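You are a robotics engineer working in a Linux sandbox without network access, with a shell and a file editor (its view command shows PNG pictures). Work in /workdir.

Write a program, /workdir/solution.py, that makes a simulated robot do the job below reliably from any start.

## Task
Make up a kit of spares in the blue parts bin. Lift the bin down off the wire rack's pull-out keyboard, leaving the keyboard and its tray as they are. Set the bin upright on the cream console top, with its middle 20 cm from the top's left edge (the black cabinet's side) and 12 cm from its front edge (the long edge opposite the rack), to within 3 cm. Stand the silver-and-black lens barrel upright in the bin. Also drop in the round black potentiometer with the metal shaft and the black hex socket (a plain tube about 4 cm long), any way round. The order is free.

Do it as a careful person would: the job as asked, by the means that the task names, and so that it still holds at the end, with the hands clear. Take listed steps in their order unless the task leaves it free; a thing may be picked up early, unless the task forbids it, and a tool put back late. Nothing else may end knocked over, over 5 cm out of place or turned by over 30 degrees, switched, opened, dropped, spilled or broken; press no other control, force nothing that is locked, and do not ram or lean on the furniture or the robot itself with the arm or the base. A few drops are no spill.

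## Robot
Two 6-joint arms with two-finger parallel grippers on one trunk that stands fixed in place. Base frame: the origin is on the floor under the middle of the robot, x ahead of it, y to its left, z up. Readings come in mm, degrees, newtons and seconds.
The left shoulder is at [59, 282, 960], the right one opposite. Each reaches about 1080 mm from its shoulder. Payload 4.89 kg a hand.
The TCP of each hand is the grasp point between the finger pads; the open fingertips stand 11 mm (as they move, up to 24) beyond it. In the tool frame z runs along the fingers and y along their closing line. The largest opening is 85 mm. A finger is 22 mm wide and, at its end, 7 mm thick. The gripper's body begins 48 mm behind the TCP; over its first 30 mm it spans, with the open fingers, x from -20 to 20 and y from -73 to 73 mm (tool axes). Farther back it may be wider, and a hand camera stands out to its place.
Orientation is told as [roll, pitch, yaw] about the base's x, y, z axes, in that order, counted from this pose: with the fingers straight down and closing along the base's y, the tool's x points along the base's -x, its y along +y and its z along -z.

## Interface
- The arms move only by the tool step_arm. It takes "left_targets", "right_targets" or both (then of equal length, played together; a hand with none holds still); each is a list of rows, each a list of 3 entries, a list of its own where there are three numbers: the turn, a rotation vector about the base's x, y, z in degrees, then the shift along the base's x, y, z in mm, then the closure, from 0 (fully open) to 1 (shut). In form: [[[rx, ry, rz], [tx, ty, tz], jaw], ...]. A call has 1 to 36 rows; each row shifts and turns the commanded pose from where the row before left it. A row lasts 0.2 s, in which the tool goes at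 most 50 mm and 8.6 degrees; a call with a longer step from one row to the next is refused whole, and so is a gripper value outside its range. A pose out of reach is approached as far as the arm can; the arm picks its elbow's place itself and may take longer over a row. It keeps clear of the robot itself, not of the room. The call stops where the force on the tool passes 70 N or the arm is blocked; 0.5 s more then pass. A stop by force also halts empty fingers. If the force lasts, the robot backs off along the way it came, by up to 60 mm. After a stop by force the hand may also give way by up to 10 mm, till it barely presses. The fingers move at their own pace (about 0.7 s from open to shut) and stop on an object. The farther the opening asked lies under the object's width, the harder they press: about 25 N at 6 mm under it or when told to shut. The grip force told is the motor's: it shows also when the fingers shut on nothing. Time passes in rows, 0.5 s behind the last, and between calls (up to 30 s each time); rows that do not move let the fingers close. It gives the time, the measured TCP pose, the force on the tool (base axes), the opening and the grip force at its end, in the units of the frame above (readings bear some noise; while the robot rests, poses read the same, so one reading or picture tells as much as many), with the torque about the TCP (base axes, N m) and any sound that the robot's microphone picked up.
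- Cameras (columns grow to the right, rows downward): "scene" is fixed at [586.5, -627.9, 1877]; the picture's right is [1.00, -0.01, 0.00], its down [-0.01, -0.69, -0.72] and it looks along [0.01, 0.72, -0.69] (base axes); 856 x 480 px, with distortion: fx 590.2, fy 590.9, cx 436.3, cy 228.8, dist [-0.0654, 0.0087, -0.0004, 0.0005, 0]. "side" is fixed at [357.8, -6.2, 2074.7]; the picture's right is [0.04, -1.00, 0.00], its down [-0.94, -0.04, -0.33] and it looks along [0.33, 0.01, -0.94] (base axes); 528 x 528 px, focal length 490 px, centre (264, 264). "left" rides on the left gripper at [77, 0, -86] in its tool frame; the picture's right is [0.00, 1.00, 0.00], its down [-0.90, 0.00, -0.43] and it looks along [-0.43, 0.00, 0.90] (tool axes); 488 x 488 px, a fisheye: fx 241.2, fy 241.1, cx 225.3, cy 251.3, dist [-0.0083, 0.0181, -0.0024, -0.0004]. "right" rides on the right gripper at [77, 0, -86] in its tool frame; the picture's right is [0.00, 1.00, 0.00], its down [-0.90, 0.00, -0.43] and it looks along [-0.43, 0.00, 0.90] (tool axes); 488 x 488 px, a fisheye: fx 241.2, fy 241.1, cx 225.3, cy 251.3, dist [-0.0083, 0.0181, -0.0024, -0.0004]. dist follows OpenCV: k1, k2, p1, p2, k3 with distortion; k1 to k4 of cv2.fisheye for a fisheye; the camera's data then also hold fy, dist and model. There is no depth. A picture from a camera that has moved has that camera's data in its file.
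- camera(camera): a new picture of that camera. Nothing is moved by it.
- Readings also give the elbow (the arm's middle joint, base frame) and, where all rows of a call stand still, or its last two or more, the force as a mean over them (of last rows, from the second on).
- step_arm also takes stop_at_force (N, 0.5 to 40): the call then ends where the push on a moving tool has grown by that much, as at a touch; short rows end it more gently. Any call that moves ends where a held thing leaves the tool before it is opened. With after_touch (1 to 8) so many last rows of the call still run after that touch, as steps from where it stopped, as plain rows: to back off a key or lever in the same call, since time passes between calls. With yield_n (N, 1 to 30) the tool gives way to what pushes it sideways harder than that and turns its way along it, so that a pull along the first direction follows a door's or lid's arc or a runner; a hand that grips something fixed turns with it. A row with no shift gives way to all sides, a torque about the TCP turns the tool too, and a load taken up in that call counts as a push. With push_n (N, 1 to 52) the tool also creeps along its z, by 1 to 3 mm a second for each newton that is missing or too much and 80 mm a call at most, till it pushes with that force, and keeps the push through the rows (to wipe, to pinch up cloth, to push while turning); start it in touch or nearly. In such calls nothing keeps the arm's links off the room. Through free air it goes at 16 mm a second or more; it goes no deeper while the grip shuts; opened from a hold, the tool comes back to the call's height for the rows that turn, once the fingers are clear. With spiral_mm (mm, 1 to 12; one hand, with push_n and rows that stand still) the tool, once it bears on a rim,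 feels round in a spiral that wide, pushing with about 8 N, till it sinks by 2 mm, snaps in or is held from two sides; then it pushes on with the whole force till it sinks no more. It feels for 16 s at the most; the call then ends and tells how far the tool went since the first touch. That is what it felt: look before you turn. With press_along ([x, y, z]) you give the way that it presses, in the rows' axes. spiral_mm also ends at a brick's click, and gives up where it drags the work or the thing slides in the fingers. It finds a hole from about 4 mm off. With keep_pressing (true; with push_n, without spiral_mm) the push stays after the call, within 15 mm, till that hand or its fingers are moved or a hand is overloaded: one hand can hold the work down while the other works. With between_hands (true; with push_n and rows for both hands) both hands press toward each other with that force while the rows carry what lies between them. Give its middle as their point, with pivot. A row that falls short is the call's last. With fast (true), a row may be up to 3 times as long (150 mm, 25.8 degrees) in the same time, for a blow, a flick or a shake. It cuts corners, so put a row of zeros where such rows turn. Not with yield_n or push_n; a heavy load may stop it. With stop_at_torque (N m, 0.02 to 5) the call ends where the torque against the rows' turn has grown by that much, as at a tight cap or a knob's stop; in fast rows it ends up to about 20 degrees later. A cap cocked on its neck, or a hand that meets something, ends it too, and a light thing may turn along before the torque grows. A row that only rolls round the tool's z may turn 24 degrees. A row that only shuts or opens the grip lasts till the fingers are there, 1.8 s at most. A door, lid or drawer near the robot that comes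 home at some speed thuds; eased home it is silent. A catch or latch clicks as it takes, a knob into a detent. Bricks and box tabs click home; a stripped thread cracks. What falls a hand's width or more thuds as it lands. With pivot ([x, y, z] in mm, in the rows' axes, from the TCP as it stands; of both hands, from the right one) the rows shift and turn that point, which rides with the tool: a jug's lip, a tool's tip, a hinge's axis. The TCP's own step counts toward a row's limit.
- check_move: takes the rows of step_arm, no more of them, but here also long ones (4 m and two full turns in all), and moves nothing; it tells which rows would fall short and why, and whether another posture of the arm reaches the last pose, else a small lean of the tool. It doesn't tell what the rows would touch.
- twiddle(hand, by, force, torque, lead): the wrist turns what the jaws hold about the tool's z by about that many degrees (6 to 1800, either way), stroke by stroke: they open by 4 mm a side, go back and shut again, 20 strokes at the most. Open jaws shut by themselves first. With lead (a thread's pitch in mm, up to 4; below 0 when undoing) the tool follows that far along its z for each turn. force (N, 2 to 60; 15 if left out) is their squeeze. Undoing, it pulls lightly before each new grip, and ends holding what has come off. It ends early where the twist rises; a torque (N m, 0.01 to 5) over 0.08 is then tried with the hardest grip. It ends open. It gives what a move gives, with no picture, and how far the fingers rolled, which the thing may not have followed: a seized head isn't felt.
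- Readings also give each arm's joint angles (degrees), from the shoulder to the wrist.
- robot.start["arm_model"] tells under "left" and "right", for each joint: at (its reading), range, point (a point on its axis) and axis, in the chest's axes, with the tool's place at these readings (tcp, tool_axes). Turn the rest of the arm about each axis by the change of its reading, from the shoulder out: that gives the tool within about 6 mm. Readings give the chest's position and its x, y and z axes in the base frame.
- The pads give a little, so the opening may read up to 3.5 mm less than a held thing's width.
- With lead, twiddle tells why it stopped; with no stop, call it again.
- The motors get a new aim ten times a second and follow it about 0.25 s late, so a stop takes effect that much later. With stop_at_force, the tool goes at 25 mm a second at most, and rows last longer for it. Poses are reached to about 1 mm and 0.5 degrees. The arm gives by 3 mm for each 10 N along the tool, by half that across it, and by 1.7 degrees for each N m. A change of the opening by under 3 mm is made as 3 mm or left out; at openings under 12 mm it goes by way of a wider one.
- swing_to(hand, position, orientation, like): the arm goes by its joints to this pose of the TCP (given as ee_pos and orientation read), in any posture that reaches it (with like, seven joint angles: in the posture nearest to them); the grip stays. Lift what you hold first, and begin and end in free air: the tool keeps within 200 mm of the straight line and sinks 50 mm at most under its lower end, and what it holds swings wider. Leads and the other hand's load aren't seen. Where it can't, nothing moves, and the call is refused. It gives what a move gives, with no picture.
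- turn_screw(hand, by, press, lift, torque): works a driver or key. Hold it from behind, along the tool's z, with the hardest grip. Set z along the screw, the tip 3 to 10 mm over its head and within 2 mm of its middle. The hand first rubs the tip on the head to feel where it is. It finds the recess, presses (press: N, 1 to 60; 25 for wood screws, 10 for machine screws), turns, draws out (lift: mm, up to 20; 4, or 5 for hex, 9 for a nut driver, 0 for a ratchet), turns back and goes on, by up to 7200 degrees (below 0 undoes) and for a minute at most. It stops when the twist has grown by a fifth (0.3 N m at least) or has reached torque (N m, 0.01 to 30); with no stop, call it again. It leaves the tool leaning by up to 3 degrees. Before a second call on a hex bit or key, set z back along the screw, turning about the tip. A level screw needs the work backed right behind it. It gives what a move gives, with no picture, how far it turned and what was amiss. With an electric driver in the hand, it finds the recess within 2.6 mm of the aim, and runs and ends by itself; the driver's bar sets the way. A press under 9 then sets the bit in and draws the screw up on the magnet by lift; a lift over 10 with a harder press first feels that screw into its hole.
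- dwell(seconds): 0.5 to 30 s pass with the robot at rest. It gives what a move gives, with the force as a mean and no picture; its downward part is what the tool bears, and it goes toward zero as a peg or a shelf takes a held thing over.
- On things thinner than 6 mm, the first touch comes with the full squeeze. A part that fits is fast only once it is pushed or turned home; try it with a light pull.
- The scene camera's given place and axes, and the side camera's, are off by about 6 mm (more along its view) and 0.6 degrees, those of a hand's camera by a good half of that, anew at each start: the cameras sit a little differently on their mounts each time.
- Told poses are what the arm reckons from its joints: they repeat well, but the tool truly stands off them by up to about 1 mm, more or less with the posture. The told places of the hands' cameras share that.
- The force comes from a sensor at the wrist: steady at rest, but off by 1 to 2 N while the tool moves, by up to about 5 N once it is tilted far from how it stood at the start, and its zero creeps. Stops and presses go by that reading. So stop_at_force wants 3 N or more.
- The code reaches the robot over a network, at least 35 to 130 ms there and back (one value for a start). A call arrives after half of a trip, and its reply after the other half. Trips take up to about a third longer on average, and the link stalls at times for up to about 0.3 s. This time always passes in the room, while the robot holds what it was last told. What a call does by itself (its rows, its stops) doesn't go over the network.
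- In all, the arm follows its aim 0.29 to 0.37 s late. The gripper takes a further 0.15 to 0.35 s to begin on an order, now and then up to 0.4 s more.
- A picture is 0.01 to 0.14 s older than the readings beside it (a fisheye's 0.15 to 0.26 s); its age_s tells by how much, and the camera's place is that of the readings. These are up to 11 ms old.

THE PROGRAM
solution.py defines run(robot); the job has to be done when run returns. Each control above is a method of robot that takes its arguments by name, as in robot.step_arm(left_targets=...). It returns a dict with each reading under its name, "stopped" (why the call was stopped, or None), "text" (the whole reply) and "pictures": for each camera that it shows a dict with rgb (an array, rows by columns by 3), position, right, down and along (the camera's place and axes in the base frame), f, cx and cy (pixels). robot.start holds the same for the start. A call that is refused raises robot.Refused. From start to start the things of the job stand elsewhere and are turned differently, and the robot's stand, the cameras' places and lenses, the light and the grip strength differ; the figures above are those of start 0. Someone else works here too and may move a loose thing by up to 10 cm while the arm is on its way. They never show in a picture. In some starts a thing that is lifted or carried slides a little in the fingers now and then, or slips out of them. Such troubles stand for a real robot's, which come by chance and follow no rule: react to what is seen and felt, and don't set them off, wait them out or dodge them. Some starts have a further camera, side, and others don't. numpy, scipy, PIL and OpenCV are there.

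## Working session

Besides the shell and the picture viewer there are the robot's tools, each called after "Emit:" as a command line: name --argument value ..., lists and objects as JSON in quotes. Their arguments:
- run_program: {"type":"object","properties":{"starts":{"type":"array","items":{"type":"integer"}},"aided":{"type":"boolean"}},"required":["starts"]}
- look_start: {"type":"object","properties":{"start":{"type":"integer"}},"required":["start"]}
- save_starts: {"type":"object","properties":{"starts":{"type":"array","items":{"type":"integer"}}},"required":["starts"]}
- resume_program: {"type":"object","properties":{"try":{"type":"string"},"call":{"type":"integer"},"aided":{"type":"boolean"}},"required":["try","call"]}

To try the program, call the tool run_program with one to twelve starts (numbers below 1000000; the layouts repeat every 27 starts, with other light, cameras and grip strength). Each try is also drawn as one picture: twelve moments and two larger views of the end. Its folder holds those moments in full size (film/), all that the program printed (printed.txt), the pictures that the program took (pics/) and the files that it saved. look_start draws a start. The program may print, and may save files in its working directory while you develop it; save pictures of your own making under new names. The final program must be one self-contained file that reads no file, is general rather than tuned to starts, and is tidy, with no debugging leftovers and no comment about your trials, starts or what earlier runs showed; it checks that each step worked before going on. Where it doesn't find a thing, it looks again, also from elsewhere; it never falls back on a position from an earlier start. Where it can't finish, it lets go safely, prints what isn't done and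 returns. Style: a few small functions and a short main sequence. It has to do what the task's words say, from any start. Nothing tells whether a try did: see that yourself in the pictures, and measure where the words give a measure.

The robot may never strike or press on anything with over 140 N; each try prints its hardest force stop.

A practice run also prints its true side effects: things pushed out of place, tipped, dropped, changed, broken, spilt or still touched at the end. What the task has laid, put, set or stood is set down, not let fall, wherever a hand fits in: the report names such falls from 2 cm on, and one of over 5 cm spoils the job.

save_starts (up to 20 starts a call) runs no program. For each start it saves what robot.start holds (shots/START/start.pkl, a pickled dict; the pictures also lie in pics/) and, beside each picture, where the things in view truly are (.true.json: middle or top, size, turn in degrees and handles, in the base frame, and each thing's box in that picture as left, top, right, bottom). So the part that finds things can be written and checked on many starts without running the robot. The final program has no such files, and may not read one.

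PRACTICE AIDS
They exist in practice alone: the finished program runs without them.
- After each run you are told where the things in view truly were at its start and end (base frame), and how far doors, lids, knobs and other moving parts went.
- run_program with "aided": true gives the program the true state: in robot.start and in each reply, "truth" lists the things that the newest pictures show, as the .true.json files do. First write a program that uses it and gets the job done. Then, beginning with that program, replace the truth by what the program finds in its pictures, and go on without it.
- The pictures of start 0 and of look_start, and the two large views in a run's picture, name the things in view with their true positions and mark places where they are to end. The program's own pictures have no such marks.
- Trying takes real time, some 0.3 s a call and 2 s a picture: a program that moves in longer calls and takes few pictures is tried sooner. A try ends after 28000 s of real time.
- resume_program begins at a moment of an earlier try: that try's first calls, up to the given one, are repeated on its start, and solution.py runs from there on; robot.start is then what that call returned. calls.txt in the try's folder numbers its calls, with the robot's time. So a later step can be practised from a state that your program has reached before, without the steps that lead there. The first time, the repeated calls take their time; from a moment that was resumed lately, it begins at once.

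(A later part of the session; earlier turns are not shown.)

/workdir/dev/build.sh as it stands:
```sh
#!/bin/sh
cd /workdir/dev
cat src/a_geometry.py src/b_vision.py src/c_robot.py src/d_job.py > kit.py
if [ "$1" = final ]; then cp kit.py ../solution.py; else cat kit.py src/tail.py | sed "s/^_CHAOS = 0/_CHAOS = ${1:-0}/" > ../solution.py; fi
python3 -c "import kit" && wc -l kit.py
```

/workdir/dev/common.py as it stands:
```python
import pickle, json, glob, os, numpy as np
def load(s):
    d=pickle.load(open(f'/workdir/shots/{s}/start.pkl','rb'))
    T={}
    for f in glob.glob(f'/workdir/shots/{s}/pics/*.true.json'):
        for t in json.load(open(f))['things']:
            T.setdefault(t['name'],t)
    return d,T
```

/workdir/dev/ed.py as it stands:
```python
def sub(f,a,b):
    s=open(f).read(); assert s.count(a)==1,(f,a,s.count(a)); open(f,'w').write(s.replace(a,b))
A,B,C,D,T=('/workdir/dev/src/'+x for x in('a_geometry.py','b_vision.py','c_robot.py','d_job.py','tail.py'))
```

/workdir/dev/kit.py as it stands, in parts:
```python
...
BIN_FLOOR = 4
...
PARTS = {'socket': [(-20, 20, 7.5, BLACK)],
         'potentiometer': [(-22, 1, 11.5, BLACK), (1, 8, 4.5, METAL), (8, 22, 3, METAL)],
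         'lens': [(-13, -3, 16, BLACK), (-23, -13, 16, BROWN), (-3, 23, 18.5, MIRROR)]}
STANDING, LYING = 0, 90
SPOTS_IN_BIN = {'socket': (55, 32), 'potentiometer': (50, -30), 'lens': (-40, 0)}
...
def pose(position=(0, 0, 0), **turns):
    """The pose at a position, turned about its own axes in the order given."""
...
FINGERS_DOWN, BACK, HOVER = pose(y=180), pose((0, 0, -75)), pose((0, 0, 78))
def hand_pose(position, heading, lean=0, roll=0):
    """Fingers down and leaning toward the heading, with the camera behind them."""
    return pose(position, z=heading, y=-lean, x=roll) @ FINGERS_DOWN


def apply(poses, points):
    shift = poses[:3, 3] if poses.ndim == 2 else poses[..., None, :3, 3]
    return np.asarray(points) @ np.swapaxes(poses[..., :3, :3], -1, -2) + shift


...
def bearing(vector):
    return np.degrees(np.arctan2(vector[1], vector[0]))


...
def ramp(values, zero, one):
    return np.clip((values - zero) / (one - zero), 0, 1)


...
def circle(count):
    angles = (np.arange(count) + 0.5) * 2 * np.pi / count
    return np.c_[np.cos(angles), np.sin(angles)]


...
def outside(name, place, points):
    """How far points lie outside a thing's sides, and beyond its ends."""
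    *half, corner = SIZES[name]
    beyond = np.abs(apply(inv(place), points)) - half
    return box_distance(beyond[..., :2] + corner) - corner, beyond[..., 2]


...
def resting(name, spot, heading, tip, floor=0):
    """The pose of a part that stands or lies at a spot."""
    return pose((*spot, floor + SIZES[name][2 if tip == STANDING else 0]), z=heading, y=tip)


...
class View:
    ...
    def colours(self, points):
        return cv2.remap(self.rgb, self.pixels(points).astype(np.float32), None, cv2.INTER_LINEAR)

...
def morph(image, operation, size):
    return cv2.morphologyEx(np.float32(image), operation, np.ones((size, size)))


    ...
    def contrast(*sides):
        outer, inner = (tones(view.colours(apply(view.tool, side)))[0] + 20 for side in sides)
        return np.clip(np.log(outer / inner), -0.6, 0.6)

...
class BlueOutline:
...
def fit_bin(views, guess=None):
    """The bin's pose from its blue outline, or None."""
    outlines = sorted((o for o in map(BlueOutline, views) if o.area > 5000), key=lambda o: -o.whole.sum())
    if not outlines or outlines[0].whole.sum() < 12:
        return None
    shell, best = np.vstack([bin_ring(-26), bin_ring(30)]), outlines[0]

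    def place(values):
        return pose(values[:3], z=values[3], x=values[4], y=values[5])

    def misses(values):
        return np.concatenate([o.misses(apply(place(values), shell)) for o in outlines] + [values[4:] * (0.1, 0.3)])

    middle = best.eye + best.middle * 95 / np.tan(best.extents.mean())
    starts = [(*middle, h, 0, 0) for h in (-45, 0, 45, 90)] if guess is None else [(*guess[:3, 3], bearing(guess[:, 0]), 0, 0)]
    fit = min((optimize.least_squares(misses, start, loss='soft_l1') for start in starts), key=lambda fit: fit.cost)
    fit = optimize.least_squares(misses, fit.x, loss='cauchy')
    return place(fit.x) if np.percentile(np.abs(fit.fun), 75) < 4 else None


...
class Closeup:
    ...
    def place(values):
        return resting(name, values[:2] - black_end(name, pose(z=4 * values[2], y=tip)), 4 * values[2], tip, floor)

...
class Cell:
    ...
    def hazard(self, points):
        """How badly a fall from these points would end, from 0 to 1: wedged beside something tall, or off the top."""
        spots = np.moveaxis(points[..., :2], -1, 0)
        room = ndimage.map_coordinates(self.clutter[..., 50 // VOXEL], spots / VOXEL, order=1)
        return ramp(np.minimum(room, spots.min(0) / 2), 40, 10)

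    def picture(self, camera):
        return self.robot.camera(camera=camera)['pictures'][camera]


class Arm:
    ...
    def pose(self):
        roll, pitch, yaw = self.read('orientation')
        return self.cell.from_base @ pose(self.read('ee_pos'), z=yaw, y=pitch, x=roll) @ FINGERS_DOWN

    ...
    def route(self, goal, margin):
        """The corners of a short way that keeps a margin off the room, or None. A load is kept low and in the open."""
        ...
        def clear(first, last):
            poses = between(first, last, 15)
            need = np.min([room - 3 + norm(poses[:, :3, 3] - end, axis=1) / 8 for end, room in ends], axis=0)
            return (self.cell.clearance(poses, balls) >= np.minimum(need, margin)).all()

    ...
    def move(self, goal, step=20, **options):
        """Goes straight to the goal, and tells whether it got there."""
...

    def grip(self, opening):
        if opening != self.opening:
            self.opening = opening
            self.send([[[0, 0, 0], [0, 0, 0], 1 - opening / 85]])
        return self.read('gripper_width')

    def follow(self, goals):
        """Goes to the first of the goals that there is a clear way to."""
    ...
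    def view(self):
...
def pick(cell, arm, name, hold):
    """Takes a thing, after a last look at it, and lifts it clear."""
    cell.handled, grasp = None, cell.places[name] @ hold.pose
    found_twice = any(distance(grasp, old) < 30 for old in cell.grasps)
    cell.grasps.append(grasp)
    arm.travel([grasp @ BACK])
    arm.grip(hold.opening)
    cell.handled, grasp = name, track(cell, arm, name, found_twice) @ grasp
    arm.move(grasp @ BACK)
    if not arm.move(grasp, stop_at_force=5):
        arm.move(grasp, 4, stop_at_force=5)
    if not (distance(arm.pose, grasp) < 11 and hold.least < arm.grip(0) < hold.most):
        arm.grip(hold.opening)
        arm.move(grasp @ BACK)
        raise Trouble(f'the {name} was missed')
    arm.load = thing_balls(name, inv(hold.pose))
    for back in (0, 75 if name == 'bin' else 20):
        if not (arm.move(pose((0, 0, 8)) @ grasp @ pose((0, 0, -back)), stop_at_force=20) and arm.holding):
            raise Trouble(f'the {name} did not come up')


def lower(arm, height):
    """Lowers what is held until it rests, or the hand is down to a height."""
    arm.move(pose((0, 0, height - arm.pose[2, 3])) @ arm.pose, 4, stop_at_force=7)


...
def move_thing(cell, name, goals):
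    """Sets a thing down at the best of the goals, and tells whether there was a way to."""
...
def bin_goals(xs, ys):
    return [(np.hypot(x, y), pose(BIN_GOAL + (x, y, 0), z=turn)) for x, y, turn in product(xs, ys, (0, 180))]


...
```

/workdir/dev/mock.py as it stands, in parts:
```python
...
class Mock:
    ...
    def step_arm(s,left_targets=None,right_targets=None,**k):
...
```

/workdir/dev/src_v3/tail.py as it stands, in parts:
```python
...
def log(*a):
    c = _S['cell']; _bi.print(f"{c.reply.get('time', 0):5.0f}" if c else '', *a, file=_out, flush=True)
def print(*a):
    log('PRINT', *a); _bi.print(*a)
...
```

View /workdir/runs/017_start75/film.png

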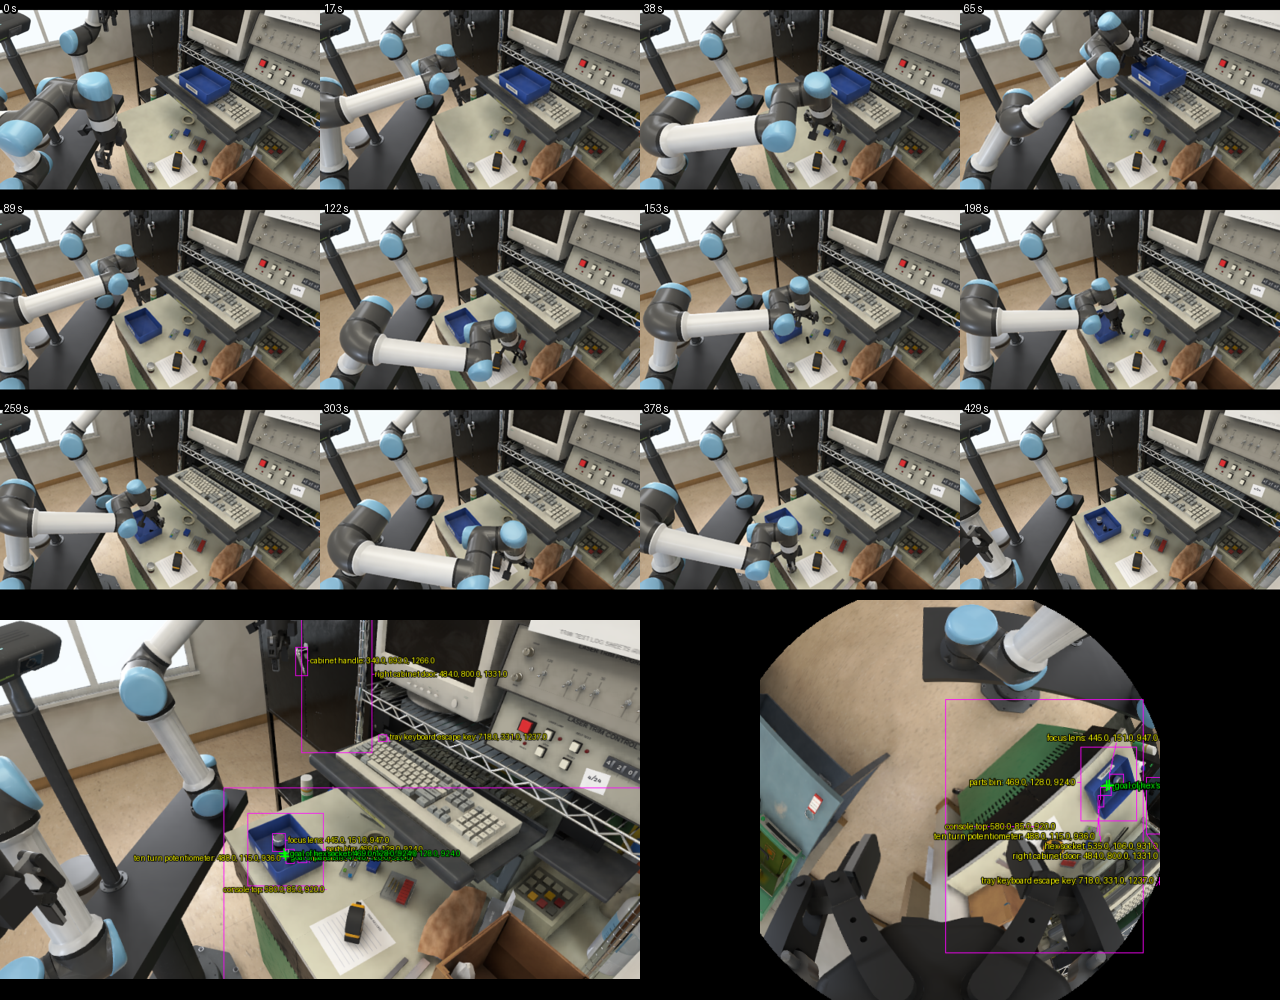

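```bash
cd /workdir/runs; grep -B7 -A4 -E "lowered to (20.4|14.9|9.0|8.2|6.2)" 01[0-6]_start*/out.txt | cut -c1-210; cat 017_start75/calls.txt | tail -22 | head -6; ls 017_start75/pics | tail -12
```

```text
010_start55/out.txt-   17    mount [ 4.7  1.8 -8.1]
010_start55/out.txt-   17 top fit 0.68 [-5.3  2.3]
010_start55/out.txt-   17 console err [ 0.  -0.3] 0.07 yaw -45.0
010_start55/out.txt-   41 survey 1 bin [399. 366. 347.] e1 soc [538. 235.   8.]L e1 pot [575. 271.  12.]L e2 len [190. 231.  23.]S e2 ring:0.47 soc90:0.45 pot90:0.41 cpu 9
010_start55/out.txt-   41 plan bin right cost 11.0 op 36 head -270 z [0.0, 0.65, -0.76] room 12 goal [200. 120.  30.] room 34 cpu 9
010_start55/out.txt-   49    track bin [ 0.3 -0.7 -0. ] err [ 0.  -1.8  0.6]
010_start55/out.txt-   56    shut w 2.7 at [300. 364. 363.] F [0.6, 0.6, -0.7]
010_start55/out.txt:   71    lowered to 14.9 w 2.7
010_start55/out.txt-   94 survey 2 bin [200. 120.  29.] e1 soc [538. 235.   8.]L e1 pot [575. 271.  12.]L e2 len [190. 231.  23.]S e2 ring:0.46 soc90:0.46 pot90:0.39 cpu 17
010_start55/out.txt-   94 plan socket right cost 7.0 op 35.0 head -248 z [0.01, 0.23, -0.97] room 10 goal [240. 150.  12.] room 16 cpu 18
010_start55/out.txt-  104    score 0.59
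010_start55/out.txt-  104    track socket [0.1 0.1 0. ] err [0.2 0.8 0.5]
--
010_start55/out.txt-  337 PRINT Looking again: the right arm stopped short: stopped in row 12 (right hand): the held thing left the tool; the commanded pose is now the measured one.
010_start55/out.txt-  340    stop right [192. 115. 226.] w 0.0 F [0.2, 0.3, -0.4] None ['heard: thud, thud']
010_start55/out.txt-  342    TRUTH moved lens [  28.6  -60.8 -901. ] by 951
010_start55/out.txt-  384 survey 7 bin [165.  27.  30.] e1 soc [204.  58.  12.]L e2 pot [82. 26. 16.]L e1 len [71. 12. 22.]L e927 ring:0.23 soc90:0.65 pot90:0.55 len90:0.43 cpu 75
010_start55/out.txt-  384 plan bin left cost 0.0 op 36 head -2 z [-0.0, -0.03, -1.0] room 42 goal [204. 124.  30.] room 4 cpu 75
010_start55/out.txt-  411    track bin [-1.2 -1.   0.2] err [-1.3 -1.6  0.5]
010_start55/out.txt-  416    shut w 3.0 at [161. -46.  49.] F [-1.0, -0.2, 1.0]
010_start55/out.txt:  428    lowered to 9.0 w 2.7
010_start55/out.txt-  439    TRUTH moved socket [243.3 155.8  11. ] by 106
010_start55/out.txt-  439    TRUTH moved potentiometer [127.3 121.8  16. ] by 105
010_start55/out.txt-  477 survey 8 bin [207. 126.  29.] e1 soc [245. 158.  12.]L e2 pot [126. 122.  16.]L e2 len [114. 110.  22.]L e943 ring:0.24 soc90:0.6 pot90:0.55 len90:0.35 cpu 102
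010_start55/out.txt-  477 plan lens right cost 25.0 op 57.0 head 0 z [0.87, 0.0, -0.5] room 19 goal [167. 126.  27.] room 11 cpu 102
--
011_start62/out.txt-   16 top fit 0.62 [-0.4 -3.2]
011_start62/out.txt-   16 console err [ 0.8 -0.7] 0.26 yaw -45.0
011_start62/out.txt-   37 survey 1 bin [399. 366. 347.] e2 soc [540. 236.   8.]L e2 pot [576. 272.  12.]L e3 len [364. 122.  23.]S e2 ring:0.54 soc90:0.48 pot90:0.48 cpu 11
011_start62/out.txt-   37 plan bin left cost 8.0 op 36 head 90 z [0.0, 0.42, -0.91] room 11 goal [200. 120.  30.] room 33 cpu 12
011_start62/out.txt-   53    track bin [-0.7 -0.2  0.7] err [-1.1 -2.1  1.2]
011_start62/out.txt-   59    shut w 2.7 at [301. 364. 363.] F [1.4, 0.8, -0.3]
011_start62/out.txt-   64    way 16 [299, 332, 438] [209, 82, 438] [102, 120, 124] [102, 120, 124]
011_start62/out.txt:   79    lowered to 8.2 w 2.7
011_start62/out.txt-  105 survey 2 bin [200. 120.  30.] e1 soc [540. 236.   8.]L e2 pot [575. 272.  12.]L e3 len [365. 121.  23.]S e3 ring:0.53 soc90:0.5 pot90:0.5 cpu 23
011_start62/out.txt-  105 plan socket right cost 7.0 op 35.0 head -248 z [0.01, 0.23, -0.97] room 10 goal [240. 150.  12.] room 15 cpu 24
011_start62/out.txt-  116    score 0.6
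011_start62/out.txt-  116    track socket [0.  0.3 0. ] err [ 1.8 -0.1  0.5]
--
011_start62/out.txt-  273    track lens [0.  0.5 0. ] err [1.5 0.4 0. ]
011_start62/out.txt-  279    shut w 36.4 at [364. 122.  36.] F [-0.1, 0.2, 0.3]
011_start62/out.txt-  282    way 16 [366, 123, 64] [366, 123, 64] [329, 121, 118] [159, 121, 118]
011_start62/out.txt-  285    stop right [358. 128.  86.] w 36.4 F [-1.0, 0.9, -1.4] stopped in row 12 (right hand): the arm was blocked; the commanded pose is now the measured one 
011_start62/out.txt-  285    CHAOS drop lens [358. 128.  86.]
011_start62/out.txt-  286 PRINT Looking again: the right arm stopped short: None.
011_start62/out.txt-  286    way 16 [357, 128, 85] [357, 128, 85] [365, 121, 61] [365, 121, 61]
011_start62/out.txt:  291    lowered to 20.4 w 36.4
011_start62/out.txt-  298    TRAY 166.4
011_start62/out.txt-  313 survey 6 bin [201. 119.  30.] e1 soc [289. 115.  12.]L e2 pot [221.  87.  26.]S e2 len [365. 120.  23.]S e2 ring:0.52 soc90:0.66 pot90:0.25 pot0:0.54 cpu 71
011_start62/out.txt-  313 plan lens right cost 0.0 op 57.0 head -240 z [-0.0, 0.0, -1.0] room 10 goal [161. 119.  27.] room 15 cpu 72
011_start62/out.txt-  325    score 0.41
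--
016_start73/out.txt-  455 PRINT Looking again: the lens is not where it was.
016_start73/out.txt-  474 survey 9 bin [200. 122.  30.] e0 soc [256. 140.  12.]L e1 pot [219. 126.  16.]L e1 len [400.  99.  18.]L e3 ring:0.23 pot90:0.54 pot0:0.24 soc90:0.65 soc0:0.16 len90:0.5 cpu 163
016_start73/out.txt-  474 plan lens right cost 12.2 op 57.0 head -215 z [-0.55, 0.38, -0.74] room 12 goal [160. 123.  27.] room 5 cpu 175
016_start73/out.txt-  506    score -0.05
016_start73/out.txt-  506    track lens [0. 0. 0.] err [-0.2 -3.4 -0.5]
016_start73/out.txt-  512    shut w 36.7 at [404.  96.  25.] F [1.4, -1.1, 6.1]
016_start73/out.txt-  514    way 16 [414, 88, 47] [414, 88, 47] [335, 123, 109] [165, 123, 109]
016_start73/out.txt:  536    lowered to 6.2 w 36.1
016_start73/out.txt-  558 survey 10 bin [200. 122.  30.] e1 soc [255. 140.  12.]L e1 pot [218. 126.  16.]L e1 len [159. 122.  27.]S e1 ring:0.51 pot90:0.45 pot0:0.16 soc90:0.62 soc0:0.15 cpu 186
016_start73/out.txt-  569 PRINT The kit is made up.
189 387.4 s step_arm
190 390.3 s step_arm
191 394.3 s step_arm
192 395.8 s step_arm
193 397.2 s step_arm
194 400.2 s step_arm
234_right.json
234_right.png
236_right.json
236_right.png
238_right.json
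238_right.png
240_right.json
240_right.png
242_right.json
242_right.png
244_right.json
244_right.png
```

```bash
cd /workdir; cat > solution.py <<'E'
import numpy as np
def run(robot):
    r = robot.start
    def show(r): print(r['time'], r['right_ee_pos'], r['right_orientation'], r['right_contact_force'], r['right_wrist_torque'], r['right_gripper_width'], r['stopped'] if 'stopped' in r else '', r['right_joint angles'], r['left_ee_pos'])
    show(r)
    for c in ('right', 'scene', 'left'):
        t = robot.camera(camera=c)
        print([(x['name'], x.get('centre') or x.get('top')) for x in t.get('truth', []) if x['name'] in ('focus lens', 'parts bin', 'hex socket', 'ten turn potentiometer')])
    r = robot.step_arm(right_targets=[[[0, 0, 0], [0, 0, -3.875], 1]] * 24, stop_at_force=7); show(r)
    for c in ('right', 'scene'):
        t = robot.camera(camera=c)
        print([(x['name'], x.get('centre') or x.get('top')) for x in t.get('truth', []) if x['name'] in ('focus lens', 'parts bin', 'hex socket', 'ten turn potentiometer')])
    r = robot.step_arm(right_targets=[[[0, 0, 0], [0, 0, 0], 1 - 54.4 / 85]]); show(r)
    for c in ('right', 'scene'):
        t = robot.camera(camera=c)
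        print([(x['name'], x.get('centre') or x.get('top')) for x in t.get('truth', []) if x['name'] in ('focus lens', 'parts bin', 'hex socket', 'ten turn potentiometer')])
E
```

```text
(no output)
```

Emit:
resume_program --try "017_start75" --call 190 --aided true

```text
start 75: the program ran to its end; ended at 398 s after 9 calls; force stops 0; side effects: none; picture: runs/018_start75/film.png
truly, at the start (base frame, mm): parts bin top [790.0, 153.0, 1240.0], turned -45.0 degrees; console top top [580.0, 85.0, 920.0], turned -45.0 degrees; focus lens middle [590.0, -136.0, 943.0], turned -121.0 degrees; ten turn potentiometer middle [844.0, -37.0, 931.0], turned -70.0 degrees; hex socket middle [794.0, -38.0, 927.0], turned 80.0 degrees; tape measure middle [712.0, -80.0, 958.0], turned -45.0 degrees; record sheet middle [707.0, -96.0, 920.0], its own corners [[598.0, -95.0, 920.0], [697.0, -205.0, 920.0], [816.0, -98.0, 920.0], [717.0, 12.0, 921.0]], 100% lying open; gauge bar middle [797.0, -200.0, 922.0], turned -125.0 degrees
truly, at the end (base frame, mm): parts bin top [475.0, 122.0, 924.0], turned -45.0 degrees; console top top [580.0, 85.0, 920.0], turned -45.0 degrees; focus lens middle [446.0, 150.0, 947.0], turned -62.0 degrees; ten turn potentiometer middle [492.0, 109.0, 936.0], turned -68.0 degrees; hex socket middle [541.0, 101.0, 931.0], turned -5.0 degrees; fuse case lid middle [670.0, 109.0, 932.0], turned to -0.0 degrees (shut 0.0, open 160.0); fuse case middle [670.0, 109.0, 925.0], turned -39.0 degrees; micro fuse middle [674.0, 82.0, 927.0], turned -85.0 degrees; tip box lid middle [736.0, 131.0, 938.0], turned to -0.0 degrees (shut 0.0, open 150.0); blue tip box middle [736.0, 131.0, 928.0], turned -45.0 degrees; paper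 tape roll middle [732.0, 237.0, 926.0], turned -45.0 degrees; steel tweezers middle [716.0, 324.0, 923.0], turned -45.0 degrees; tweezer leg middle [716.0, 331.0, 923.0], turned to -0.0 degrees (shut 0.0, open 4.0); right cabinet door middle [484.0, 800.0, 1331.0], turned to 0.0 degrees (shut 0.0, open 96.0); black spudger middle [729.0, 347.0, 922.0], turned -34.0 degrees; tape measure middle [712.0, -80.0, 958.0], turned -45.0 degrees
truly, parts that move: fuse case lid turns from 0 (shut) to 160 (open) degrees: -0 at the start, -0 to -0 on the way, -0 at the end; tray keyboard space key slides from 0 (shut) to 3 (open) mm: -0 at the start, -0 to -0 on the way, -0 at the end; tip box lid turns from 0 (shut) to 150 (open) degrees: -0 at the start, -0 to -0 on the way, -0 at the end; tray keyboard escape key slides from 0 (shut) to 3 (open) mm: -0 at the start, -0 to -0 on the way, -0 at the end; tweezer leg turns from 0 (shut) to 4 (open) degrees: -0 at the start, -0 to -0 on the way, -0 at the end; right cabinet door turns from 0 (shut) to 96 (open) degrees: 0 at the start, 0 to 0 on the way, 0 at the end; monitor menu button slides from 0 (shut) to 2 (open) mm: -0 at the start, -0 to -0 on the way, -0 at the end; monitor minus button slides from 0 (shut) to 2 (open) mm: -0 at the start, -0 to -0 on the way, -0 at the end
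390.3 [445.6, 149.6, 1040.5] [-0.1, -0.3, 90.1] [-0.1, -1.2, -0.4] [0.18, -0.03, 0.0] 36.4 None [44.6, 25.9, 0.0, 72.9, 99.1, 89.8, -45.4] [381.1, 480.1, 1380.1]
[('parts bin', [475.0, 122.0, 924.0]), ('focus lens', [446.0, 150.0, 1025.0]), ('ten turn potentiometer', [492.0, 109.0, 935.0]), ('hex socket', [541.0, 101.0, 931.0])]
[('parts bin', [475.0, 122.0, 924.0]), ('focus lens', [446.0, 150.0, 1025.0]), ('ten turn potentiometer', [492.0, 109.0, 935.0]), ('hex socket', [541.0, 101.0, 931.0])]
[('parts bin', [475.0, 122.0, 924.0]), ('focus lens', [446.0, 150.0, 1025.0]), ('ten turn potentiometer', [492.0, 109.0, 935.0]), ('hex socket', [541.0, 101.0, 931.0])]
395.8 [445.7, 149.9, 962.7] [-0.1, -0.3, 90.0] [-0.2, -0.6, 0.5] [0.1, -0.06, 0.0] 36.4 stopped in row 22 (right hand): the force on the tool changed by as much as was asked; the commanded pose now lies on the row's line, as far along as the tool got [44.6, 28.6, 0.0, 80.6, 109.5, 89.8, -45.4] [381.0, 480.2, 1380.1]
[('parts bin', [475.0, 122.0, 924.0]), ('focus lens', [446.0, 150.0, 947.0]), ('ten turn potentiometer', [492.0, 109.0, 936.0]), ('hex socket', [541.0, 101.0, 931.0])]
[('parts bin', [475.0, 122.0, 924.0]), ('focus lens', [446.0, 150.0, 947.0]), ('ten turn potentiometer', [492.0, 109.0, 936.0]), ('hex socket', [541.0, 101.0, 931.0])]
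397.5 [445.7, 149.9, 962.7] [-0.1, -0.3, 90.0] [-0.2, -1.0, 0.4] [0.14, -0.04, 0.01] 54.1 None [44.6, 28.6, 0.0, 80.6, 109.5, 89.8, -45.4] [381.0, 480.1, 1380.1]
[('parts bin', [475.0, 122.0, 924.0]), ('focus lens', [446.0, 150.0, 947.0]), ('ten turn potentiometer', [492.0, 109.0, 936.0]), ('hex socket', [541.0, 101.0, 931.0])]
[('parts bin', [475.0, 122.0, 924.0]), ('focus lens', [446.0, 150.0, 947.0]), ('ten turn potentiometer', [492.0, 109.0, 936.0]), ('hex socket', [541.0, 101.0, 931.0])]
```

```bash
cd /workdir; cat > solution.py <<'E'
import numpy as np
def run(robot):
    r = robot.start
    def show(r):
        print(r['time'], r['right_ee_pos'], r['right_orientation'], r['right_contact_force'], r['right_wrist_torque'], r['right_gripper_width'], r['stopped'] if 'stopped' in r else '')
        for c in ('right', 'scene'):
            t = robot.camera(camera=c)
        print([(x['name'], x.get('centre') or x.get('top')) for x in t.get('truth', []) if x['name'] in ('focus lens', 'parts bin', 'hex socket', 'ten turn potentiometer')])
    show(r)
    r = robot.step_arm(right_targets=[[[0, 0, 0], [0, 0, 0], 1 - 54.4 / 85]]); show(r)
    r = robot.step_arm(right_targets=[[[0, 0, 0], [0, 0, 18.75], 1 - 54.4 / 85]] * 4); show(r)
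E
```

```text
(no output)
```

Emit:
resume_program --try "017_start75" --call 191 --aided true

```text
start 75: the program ran to its end; ended at 399 s after 8 calls; force stops 0; side effects: none; picture: runs/019_start75/film.png
truly, at the start (base frame, mm): parts bin top [790.0, 153.0, 1240.0], turned -45.0 degrees; console top top [580.0, 85.0, 920.0], turned -45.0 degrees; focus lens middle [590.0, -136.0, 943.0], turned -121.0 degrees; ten turn potentiometer middle [844.0, -37.0, 931.0], turned -70.0 degrees; hex socket middle [794.0, -38.0, 927.0], turned 80.0 degrees; tape measure middle [712.0, -80.0, 958.0], turned -45.0 degrees; record sheet middle [707.0, -96.0, 920.0], its own corners [[598.0, -95.0, 920.0], [697.0, -205.0, 920.0], [816.0, -98.0, 920.0], [717.0, 12.0, 921.0]], 100% lying open; gauge bar middle [797.0, -200.0, 922.0], turned -125.0 degrees
truly, at the end (base frame, mm): parts bin top [475.0, 122.0, 924.0], turned -45.0 degrees; console top top [580.0, 85.0, 920.0], turned -45.0 degrees; focus lens middle [446.0, 150.0, 947.0], turned -62.0 degrees; ten turn potentiometer middle [492.0, 109.0, 936.0], turned -68.0 degrees; hex socket middle [541.0, 101.0, 931.0], turned -5.0 degrees; micro fuse middle [657.0, 99.0, 927.0], turned -101.0 degrees; fuse case lid middle [670.0, 109.0, 932.0], turned to -0.0 degrees (shut 0.0, open 160.0); glass fuse middle [672.0, 128.0, 926.0], turned -102.0 degrees; fuse case middle [670.0, 109.0, 925.0], turned -39.0 degrees; glass fuse middle [682.0, 125.0, 926.0], turned -102.0 degrees; micro fuse middle [674.0, 82.0, 927.0], turned -85.0 degrees; tip box lid middle [736.0, 131.0, 938.0], turned to -0.0 degrees (shut 0.0, open 150.0); blue tip box middle [736.0, 131.0, 928.0], turned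 -45.0 degrees; paper tape roll middle [732.0, 237.0, 926.0], turned -45.0 degrees; right cabinet door middle [484.0, 800.0, 1331.0], turned to 0.0 degrees (shut 0.0, open 96.0); steel tweezers middle [716.0, 324.0, 923.0], turned -45.0 degrees
truly, parts that move: fuse case lid turns from 0 (shut) to 160 (open) degrees: -0 at the start, -0 to -0 on the way, -0 at the end; tip box lid turns from 0 (shut) to 150 (open) degrees: -0 at the start, -0 to -0 on the way, -0 at the end; right cabinet door turns from 0 (shut) to 96 (open) degrees: 0 at the start, 0 to 0 on the way, 0 at the end; tweezer leg turns from 0 (shut) to 4 (open) degrees: -0 at the start, -0 to -0 on the way, -0 at the end; tray keyboard space key slides from 0 (shut) to 3 (open) mm: -0 at the start, -0 to -0 on the way, -0 at the end
395.4 [445.9, 149.9, 962.5] [-0.1, -0.3, 90.0] [0.4, -0.6, 1.3] [0.12, 0.01, 0.02] 36.4 stopped in row 22 (right hand): the force on the tool changed by as much as was asked; the commanded pose now lies on the row's line, as far along as the tool got
[('parts bin', [475.0, 122.0, 924.0]), ('focus lens', [446.0, 150.0, 947.0]), ('ten turn potentiometer', [492.0, 109.0, 936.0]), ('hex socket', [541.0, 101.0, 931.0])]
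397.2 [445.9, 149.9, 962.5] [-0.1, -0.3, 90.0] [0.1, -1.2, 1.1] [0.16, -0.01, 0.01] 54.1 None
[('parts bin', [475.0, 122.0, 924.0]), ('focus lens', [446.0, 150.0, 947.0]), ('ten turn potentiometer', [492.0, 109.0, 936.0]), ('hex socket', [541.0, 101.0, 931.0])]
398.9 [445.7, 149.9, 1037.3] [-0.1, -0.3, 90.0] [0.3, -0.6, 0.5] [0.07, 0.05, -0.01] 54.1 None
[('parts bin', [475.0, 122.0, 924.0]), ('focus lens', [446.0, 150.0, 947.0]), ('ten turn potentiometer', [492.0, 109.0, 936.0]), ('hex socket', [541.0, 101.0, 931.0])]
```

```bash
cd /workdir/dev; python3 - <<'E'
from ed import *
sub(C,"""    def grip(self, opening):
""","""    def feel(self, goal):
        \"\"\"Goes slowly toward the goal until it touches something. A single stop may be a mere jolt, so it takes two.\"\"\"
        if not self.move(goal, 4, stop_at_force=6):
            self.move(goal, 4, stop_at_force=6)

    def grip(self, opening):
""")
sub(D,"""    if not arm.move(grasp, stop_at_force=5):
        arm.move(grasp, 4, stop_at_force=5)
""","""    arm.feel(grasp)
""")
sub(D,"""    arm.move(pose((0, 0, height - arm.pose[2, 3])) @ arm.pose, 4, stop_at_force=7)
""","""    arm.feel(pose((0, 0, height - arm.pose[2, 3])) @ arm.pose)
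""")
E
./build.sh; awk 'length>120{c++} length>130{d++} END{print c,d}' kit.py; awk 'length>120{print FILENAME":"FNR": "length}' src/[a-d]*.py | wc -l; awk 'length>120{print FILENAME":"FNR": "$0}' src/[a-d]*.py; python3 -m pyflakes kit.py 2>&1 | head
```

```text
965 kit.py
24 11
24
src/a_geometry.py:158:     finger += [(x, half + out, tip - back, r) for x in (-5, 5) for out, back, r in ((7, 28, 7), (8, 38, 8), (15, 50, 13))]
src/a_geometry.py:160:     body = [(0, 0, -back, r) for back, r in ((85, 38), (115, 42), (145, 42), (175, 42), (205, 45), (235, 45), (262, 45))]
src/b_vision.py:57:     return optimize.minimize(misfit, guess, method='Nelder-Mead', options=dict(initial_simplex=simplex, xatol=0.2, fatol=1))
src/b_vision.py:63:         return -np.mean([contrast(*(apply(place(values), edges + side * across) for side in (g, -g))) for g in (gap, gap / 2, gap / 4)])
src/b_vision.py:88:     (red, light, blue), (red_out, light_out, _) = (np.moveaxis(np.log(view.colours(p) + np.float32(8)), -1, 0) for p in (inner, outer))
src/b_vision.py:89:     cream = (light > 4.75) & (np.abs(red - light - 0.03) < 0.13) & (np.abs(blue - light + 0.09) < 0.14) & (light_out > 2.2)
src/b_vision.py:102:         front, back, left, right = (cv2.remap(edges[(round(heading / 15) + turn) % 24], spots, None, cv2.INTER_LINEAR) for turn in (0, 12, 18, 6))
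src/b_vision.py:123:         outline = max(cv2.findContours(mask, cv2.RETR_EXTERNAL, cv2.CHAIN_APPROX_NONE)[0], key=cv2.contourArea, default=None)
src/b_vision.py:156:     starts = [(*middle, h, 0, 0) for h in (-45, 0, 45, 90)] if guess is None else [(*guess[:3, 3], bearing(guess[:, 0]), 0, 0)]
src/b_vision.py:175:         _, _, stats, middles = cv2.connectedComponentsWithStats(np.uint8(morph(plain & (value < 0.52 * cream), cv2.MORPH_OPEN, 5)))
src/b_vision.py:186:     """Score and pose of the lens standing between two corners. Its sides mirror the top, so it is found by its round rim."""
src/b_vision.py:251:     cylinders = np.array([[(*point, end) for end in ends for point in radius * circle(12)] for *ends, radius, _ in PARTS[name]])
src/b_vision.py:280:     kinds = [(name, tip) for name in PARTS.keys() - found.keys() for tip in (LYING, STANDING) if (name, tip) != ('lens', STANDING)]
src/c_robot.py:49:         self.zero, self.limits, self.points, self.axes = (np.delete(np.float64(model[k]), 2, 0) for k in ('at', 'range', 'point', 'axis'))
src/c_robot.py:51:         self.limits[[2, 4, 5]] = (14, 150), (20, 160), (-145, 145)  # off a straight elbow, a straight wrist and a half roll
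src/c_robot.py:120:             risk = self.holding and points[:, 2].sum() + 5 * lengths @ self.cell.hazard(np.linspace(points[:-1], points[1:], 16)).mean(0)
src/c_robot.py:125:             steps = ([step for step in (end @ BACK, *(aside @ end for aside in asides)) if clear(end, step)] for end in (start, goal))
src/c_robot.py:168:         corners = next(filter(None, (self.route(goal, margin) for margin, goal in product((16, 6, 1), reachable))), None)
src/c_robot.py:176:             self.follow(self.cell.from_base @ hand_pose((x, 480 if self.side == 'left' else -480, 1380), 0) for x in (380, 440))
src/d_job.py:68:     """A shift halfway to where a thing shows in a new picture. Only one whose place is confirmed may be hidden in it."""
src/d_job.py:222:     return move_thing(cell, name, [(np.hypot(x - 400, y - 100) / 20 + max(abs(turn), 20) / 10, resting(name, (x, y), turn - 50, tip))
src/d_job.py:223:                                    for x, y, turn in product(range(360, 640, 40), range(60, 240, 40), range(-180, 180, 20))])
src/d_job.py:238:     goals = [(cost / 10 - min(outside('bin', end, middle)[0], 70), end) for cost, end in bin_goals(range(-80, 81, 40), (-35, 0, 35))]
src/d_job.py:246:     goals = [(norm(np.subtract(spot, SPOTS_IN_BIN[name])) / 8, resting(name, apply(level, (*spot, 0))[:2], heading, tip, BIN_FLOOR))
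python3.13: No module named pyflakes
```

```bash
cd /workdir/dev; cp kit.py /tmp/kit_before.py; python3 - <<'E'
from ed import *
sub(A,"""    finger += [(x, half + out, tip - back, r) for x in (-5, 5) for out, back, r in ((7, 28, 7), (8, 38, 8), (15, 50, 13))]
""","""    finger += [(x, half + out, tip - back, r)
               for x in (-5, 5) for out, back, r in ((7, 28, 7), (8, 38, 8), (15, 50, 13))]
""")
sub(A,"""    body = [(0, 0, -back, r) for back, r in ((85, 38), (115, 42), (145, 42), (175, 42), (205, 45), (235, 45), (262, 45))]
""","""    body = [(0, 0, -back, r) for back, r in zip((85, 115, 145, 175, 205, 235, 262), (38, 42, 42, 42, 45, 45, 45))]
""")
sub(B,"""    return optimize.minimize(misfit, guess, method='Nelder-Mead', options=dict(initial_simplex=simplex, xatol=0.2, fatol=1))
""","""    options = dict(initial_simplex=simplex, xatol=0.2, fatol=1)
    return optimize.minimize(misfit, guess, method='Nelder-Mead', options=options)
""")
sub(B,"""        return -np.mean([contrast(*(apply(place(values), edges + side * across) for side in (g, -g))) for g in (gap, gap / 2, gap / 4)])
""","""        pairs = [[apply(place(values), edges + side * across) for side in (g, -g)] for g in (gap, gap / 2, gap / 4)]
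        return -np.mean([contrast(*pair) for pair in pairs])
""")
sub(B,"""    (red, light, blue), (red_out, light_out, _) = (np.moveaxis(np.log(view.colours(p) + np.float32(8)), -1, 0) for p in (inner, outer))
    cream = (light > 4.75) & (np.abs(red - light - 0.03) < 0.13) & (np.abs(blue - light + 0.09) < 0.14) & (light_out > 2.2)
    return cream * ramp(light - light_out + 2 * (np.maximum(red_out - light_out, -0.03) - red + light), 0, 0.35)
""","""    sides = (np.moveaxis(np.log(view.colours(points) + np.float32(8)), -1, 0) for points in (inner, outer))
    (red, light, blue), (red_out, light_out, _) = sides
    cream = (light > 4.75) & (np.abs(red - light - 0.03) < 0.13) & (np.abs(blue - light + 0.09) < 0.14)
    step = light - light_out + 2 * (np.maximum(red_out - light_out, -0.03) - red + light)
    return (cream & (light_out > 2.2)) * ramp(step, 0, 0.35)
""")
sub(B,"""        front, back, left, right = (cv2.remap(edges[(round(heading / 15) + turn) % 24], spots, None, cv2.INTER_LINEAR) for turn in (0, 12, 18, 6))
""","""        front, back, left, right = (cv2.remap(edges[(round(heading / 15) + turn) % 24], spots, None, cv2.INTER_LINEAR)
                                    for turn in (0, 12, 18, 6))
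""")
sub(B,"""        outline = max(cv2.findContours(mask, cv2.RETR_EXTERNAL, cv2.CHAIN_APPROX_NONE)[0], key=cv2.contourArea, default=None)
""","""        patches, _ = cv2.findContours(mask, cv2.RETR_EXTERNAL, cv2.CHAIN_APPROX_NONE)
        outline = max(patches, key=cv2.contourArea, default=None)
""")
sub(B,"""    middle = best.eye + best.middle * 95 / np.tan(best.extents.mean())
    starts = [(*middle, h, 0, 0) for h in (-45, 0, 45, 90)] if guess is None else [(*guess[:3, 3], bearing(guess[:, 0]), 0, 0)]
""","""    middle = best.eye + best.middle * 95 / np.tan(best.extents.mean()) if guess is None else guess[:3, 3]
    starts = [(*middle, heading, 0, 0) for heading in ((-45, 0, 45, 90) if guess is None else [bearing(guess[:, 0])])]
""")
sub(B,"""        _, _, stats, middles = cv2.connectedComponentsWithStats(np.uint8(morph(plain & (value < 0.52 * cream), cv2.MORPH_OPEN, 5)))
""","""        dark = morph(plain & (value < 0.52 * cream), cv2.MORPH_OPEN, 5)
        _, _, stats, middles = cv2.connectedComponentsWithStats(np.uint8(dark))
""")
sub(B,"""Score and pose of the lens standing between two corners. Its sides mirror the top, so it is found by its round rim.""",
"""Score and pose of the lens standing between two corners. Its sides mirror the top, so its round rim is sought.""")
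sub(B,"""    cylinders = np.array([[(*point, end) for end in ends for point in radius * circle(12)] for *ends, radius, _ in PARTS[name]])
""","""    cylinders = np.array([[(*point, end) for end in ends for point in radius * circle(12)]
                          for *ends, radius, _ in PARTS[name]])
""")
sub(B,"""    kinds = [(name, tip) for name in PARTS.keys() - found.keys() for tip in (LYING, STANDING) if (name, tip) != ('lens', STANDING)]
""","""    kinds = [kind for kind in product(PARTS, (LYING, STANDING)) if kind[0] not in found and kind != ('lens', STANDING)]
""")
sub(C,"""        self.zero, self.limits, self.points, self.axes = (np.delete(np.float64(model[k]), 2, 0) for k in ('at', 'range', 'point', 'axis'))
""","""        self.zero, self.limits, self.points, self.axes = (np.delete(np.float64(model[key]), 2, 0)
                                                          for key in ('at', 'range', 'point', 'axis'))
""")
sub(C,"""  # off a straight elbow, a straight wrist and a half roll""","""  # off a straight elbow or wrist, and a half roll""")
sub(C,"""            risk = self.holding and points[:, 2].sum() + 5 * lengths @ self.cell.hazard(np.linspace(points[:-1], points[1:], 16)).mean(0)
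            return lengths.sum() + 200 * detour + risk
""","""            if not self.holding:
                return lengths.sum() + 200 * detour
            hazards = self.cell.hazard(np.linspace(points[:-1], points[1:], 16)).mean(0)
            return lengths @ (1 + 5 * hazards) + 200 * detour + points[:, 2].sum()
""")
sub(C,"""            steps = ([step for step in (end @ BACK, *(aside @ end for aside in asides)) if clear(end, step)] for end in (start, goal))
""","""            steps = ([step for step in (end @ BACK, *(aside @ end for aside in asides)) if clear(end, step)]
                     for end in (start, goal))
""")
sub(C,"""        corners = next(filter(None, (self.route(goal, margin) for margin, goal in product((16, 6, 1), reachable))), None)
""","""        routes = (self.route(goal, margin) for margin, goal in product((16, 6, 1), reachable))
        corners = next(filter(None, routes), None)
""")
sub(C,"""            self.follow(self.cell.from_base @ hand_pose((x, 480 if self.side == 'left' else -480, 1380), 0) for x in (380, 440))
""","""            y = 480 if self.side == 'left' else -480
            self.follow(self.cell.from_base @ hand_pose((x, y, 1380), 0) for x in (380, 440))
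""")
sub(D,"""A shift halfway to where a thing shows in a new picture. Only one whose place is confirmed may be hidden in it.""",
"""A shift halfway to where a thing shows in a new picture. Only one whose place is confirmed may be hidden.""")
sub(D,"""    return move_thing(cell, name, [(np.hypot(x - 400, y - 100) / 20 + max(abs(turn), 20) / 10, resting(name, (x, y), turn - 50, tip))
                                   for x, y, turn in product(range(360, 640, 40), range(60, 240, 40), range(-180, 180, 20))])
""","""    goals = [(np.hypot(x - 400, y - 100) / 20 + max(abs(turn), 20) / 10, resting(name, (x, y), turn - 50, tip))
             for x, y, turn in product(range(360, 640, 40), range(60, 240, 40), range(-180, 180, 20))]
    return move_thing(cell, name, goals)
""")
sub(D,"""    goals = [(cost / 10 - min(outside('bin', end, middle)[0], 70), end) for cost, end in bin_goals(range(-80, 81, 40), (-35, 0, 35))]
""","""    goals = [(cost / 10 - min(outside('bin', end, middle)[0], 70), end)
             for cost, end in bin_goals(range(-80, 81, 40), (-35, 0, 35))]
""")
sub(D,"""    goals = [(norm(np.subtract(spot, SPOTS_IN_BIN[name])) / 8, resting(name, apply(level, (*spot, 0))[:2], heading, tip, BIN_FLOOR))
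""","""    goals = [(norm(np.subtract(spot, SPOTS_IN_BIN[name])) / 8,
              resting(name, apply(level, (*spot, 0))[:2], heading, tip, BIN_FLOOR))
""")
E
./build.sh; awk 'length>120{print FILENAME":"FNR": "$0}' src/[a-d]*.py; grep -n "cell.places\[name\], cell.handled" kit.py; OMP_NUM_THREADS=1 python3 mock.py A 3 24 | cut -c1-250
```

```text
983 kit.py
881:    cell.places[name], cell.handled = goal, None

 3 l0    
 3 r0 r0 r0 r0 r0 r0 r0 r0 r0 r0   bin r c10 op36 h90 tilt34 r12 [200. 120.] 1s
 3 r0 r0 r0 r0 r0 r0 r0   soc r c7 op35 h-248 tilt13 r10 [240. 150.] 3s
 3 r0 r0 r0 r0 r0 r0 r0   pot r c11 op43 h-221 tilt22 r9 [200. 120.] 3s
 3 r0 r0 r0 r0 r0 r0 r0   len r c6 op57 h90 tilt30 r24 [160. 120.] 2s
 calls 83 simtime 174 cpu 23

 24 l0    
 24 r0 r0 r0 r0 r0 r0 r0 r0 r32 r32   bin l c5 op36 h0 tilt25 r6 [200. 120.] 1s
 24 r0 r0 r0 r0 r0 r0 r0   soc r c7 op35 h-248 tilt13 r10 [240. 150.] 3s
 24 r0 r0 r0 r0 r0 r0 r0   pot r c11 op43 h-221 tilt22 r9 [200. 120.] 2s
 24 r0 r0 r0 r0 r0 r0 r0   len l c0 op57 h0 tilt0 r15 [160. 120.] 2s
 calls 87 simtime 185 cpu 33
```

```bash
cd /workdir/dev; rm -rf src_v4; cp -r src src_v4; ./build.sh final; cmp kit.py ../solution.py && grep -ciE "chaos|truth|pickle|open\(" ../solution.py
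```

```text
983 kit.py
0
```

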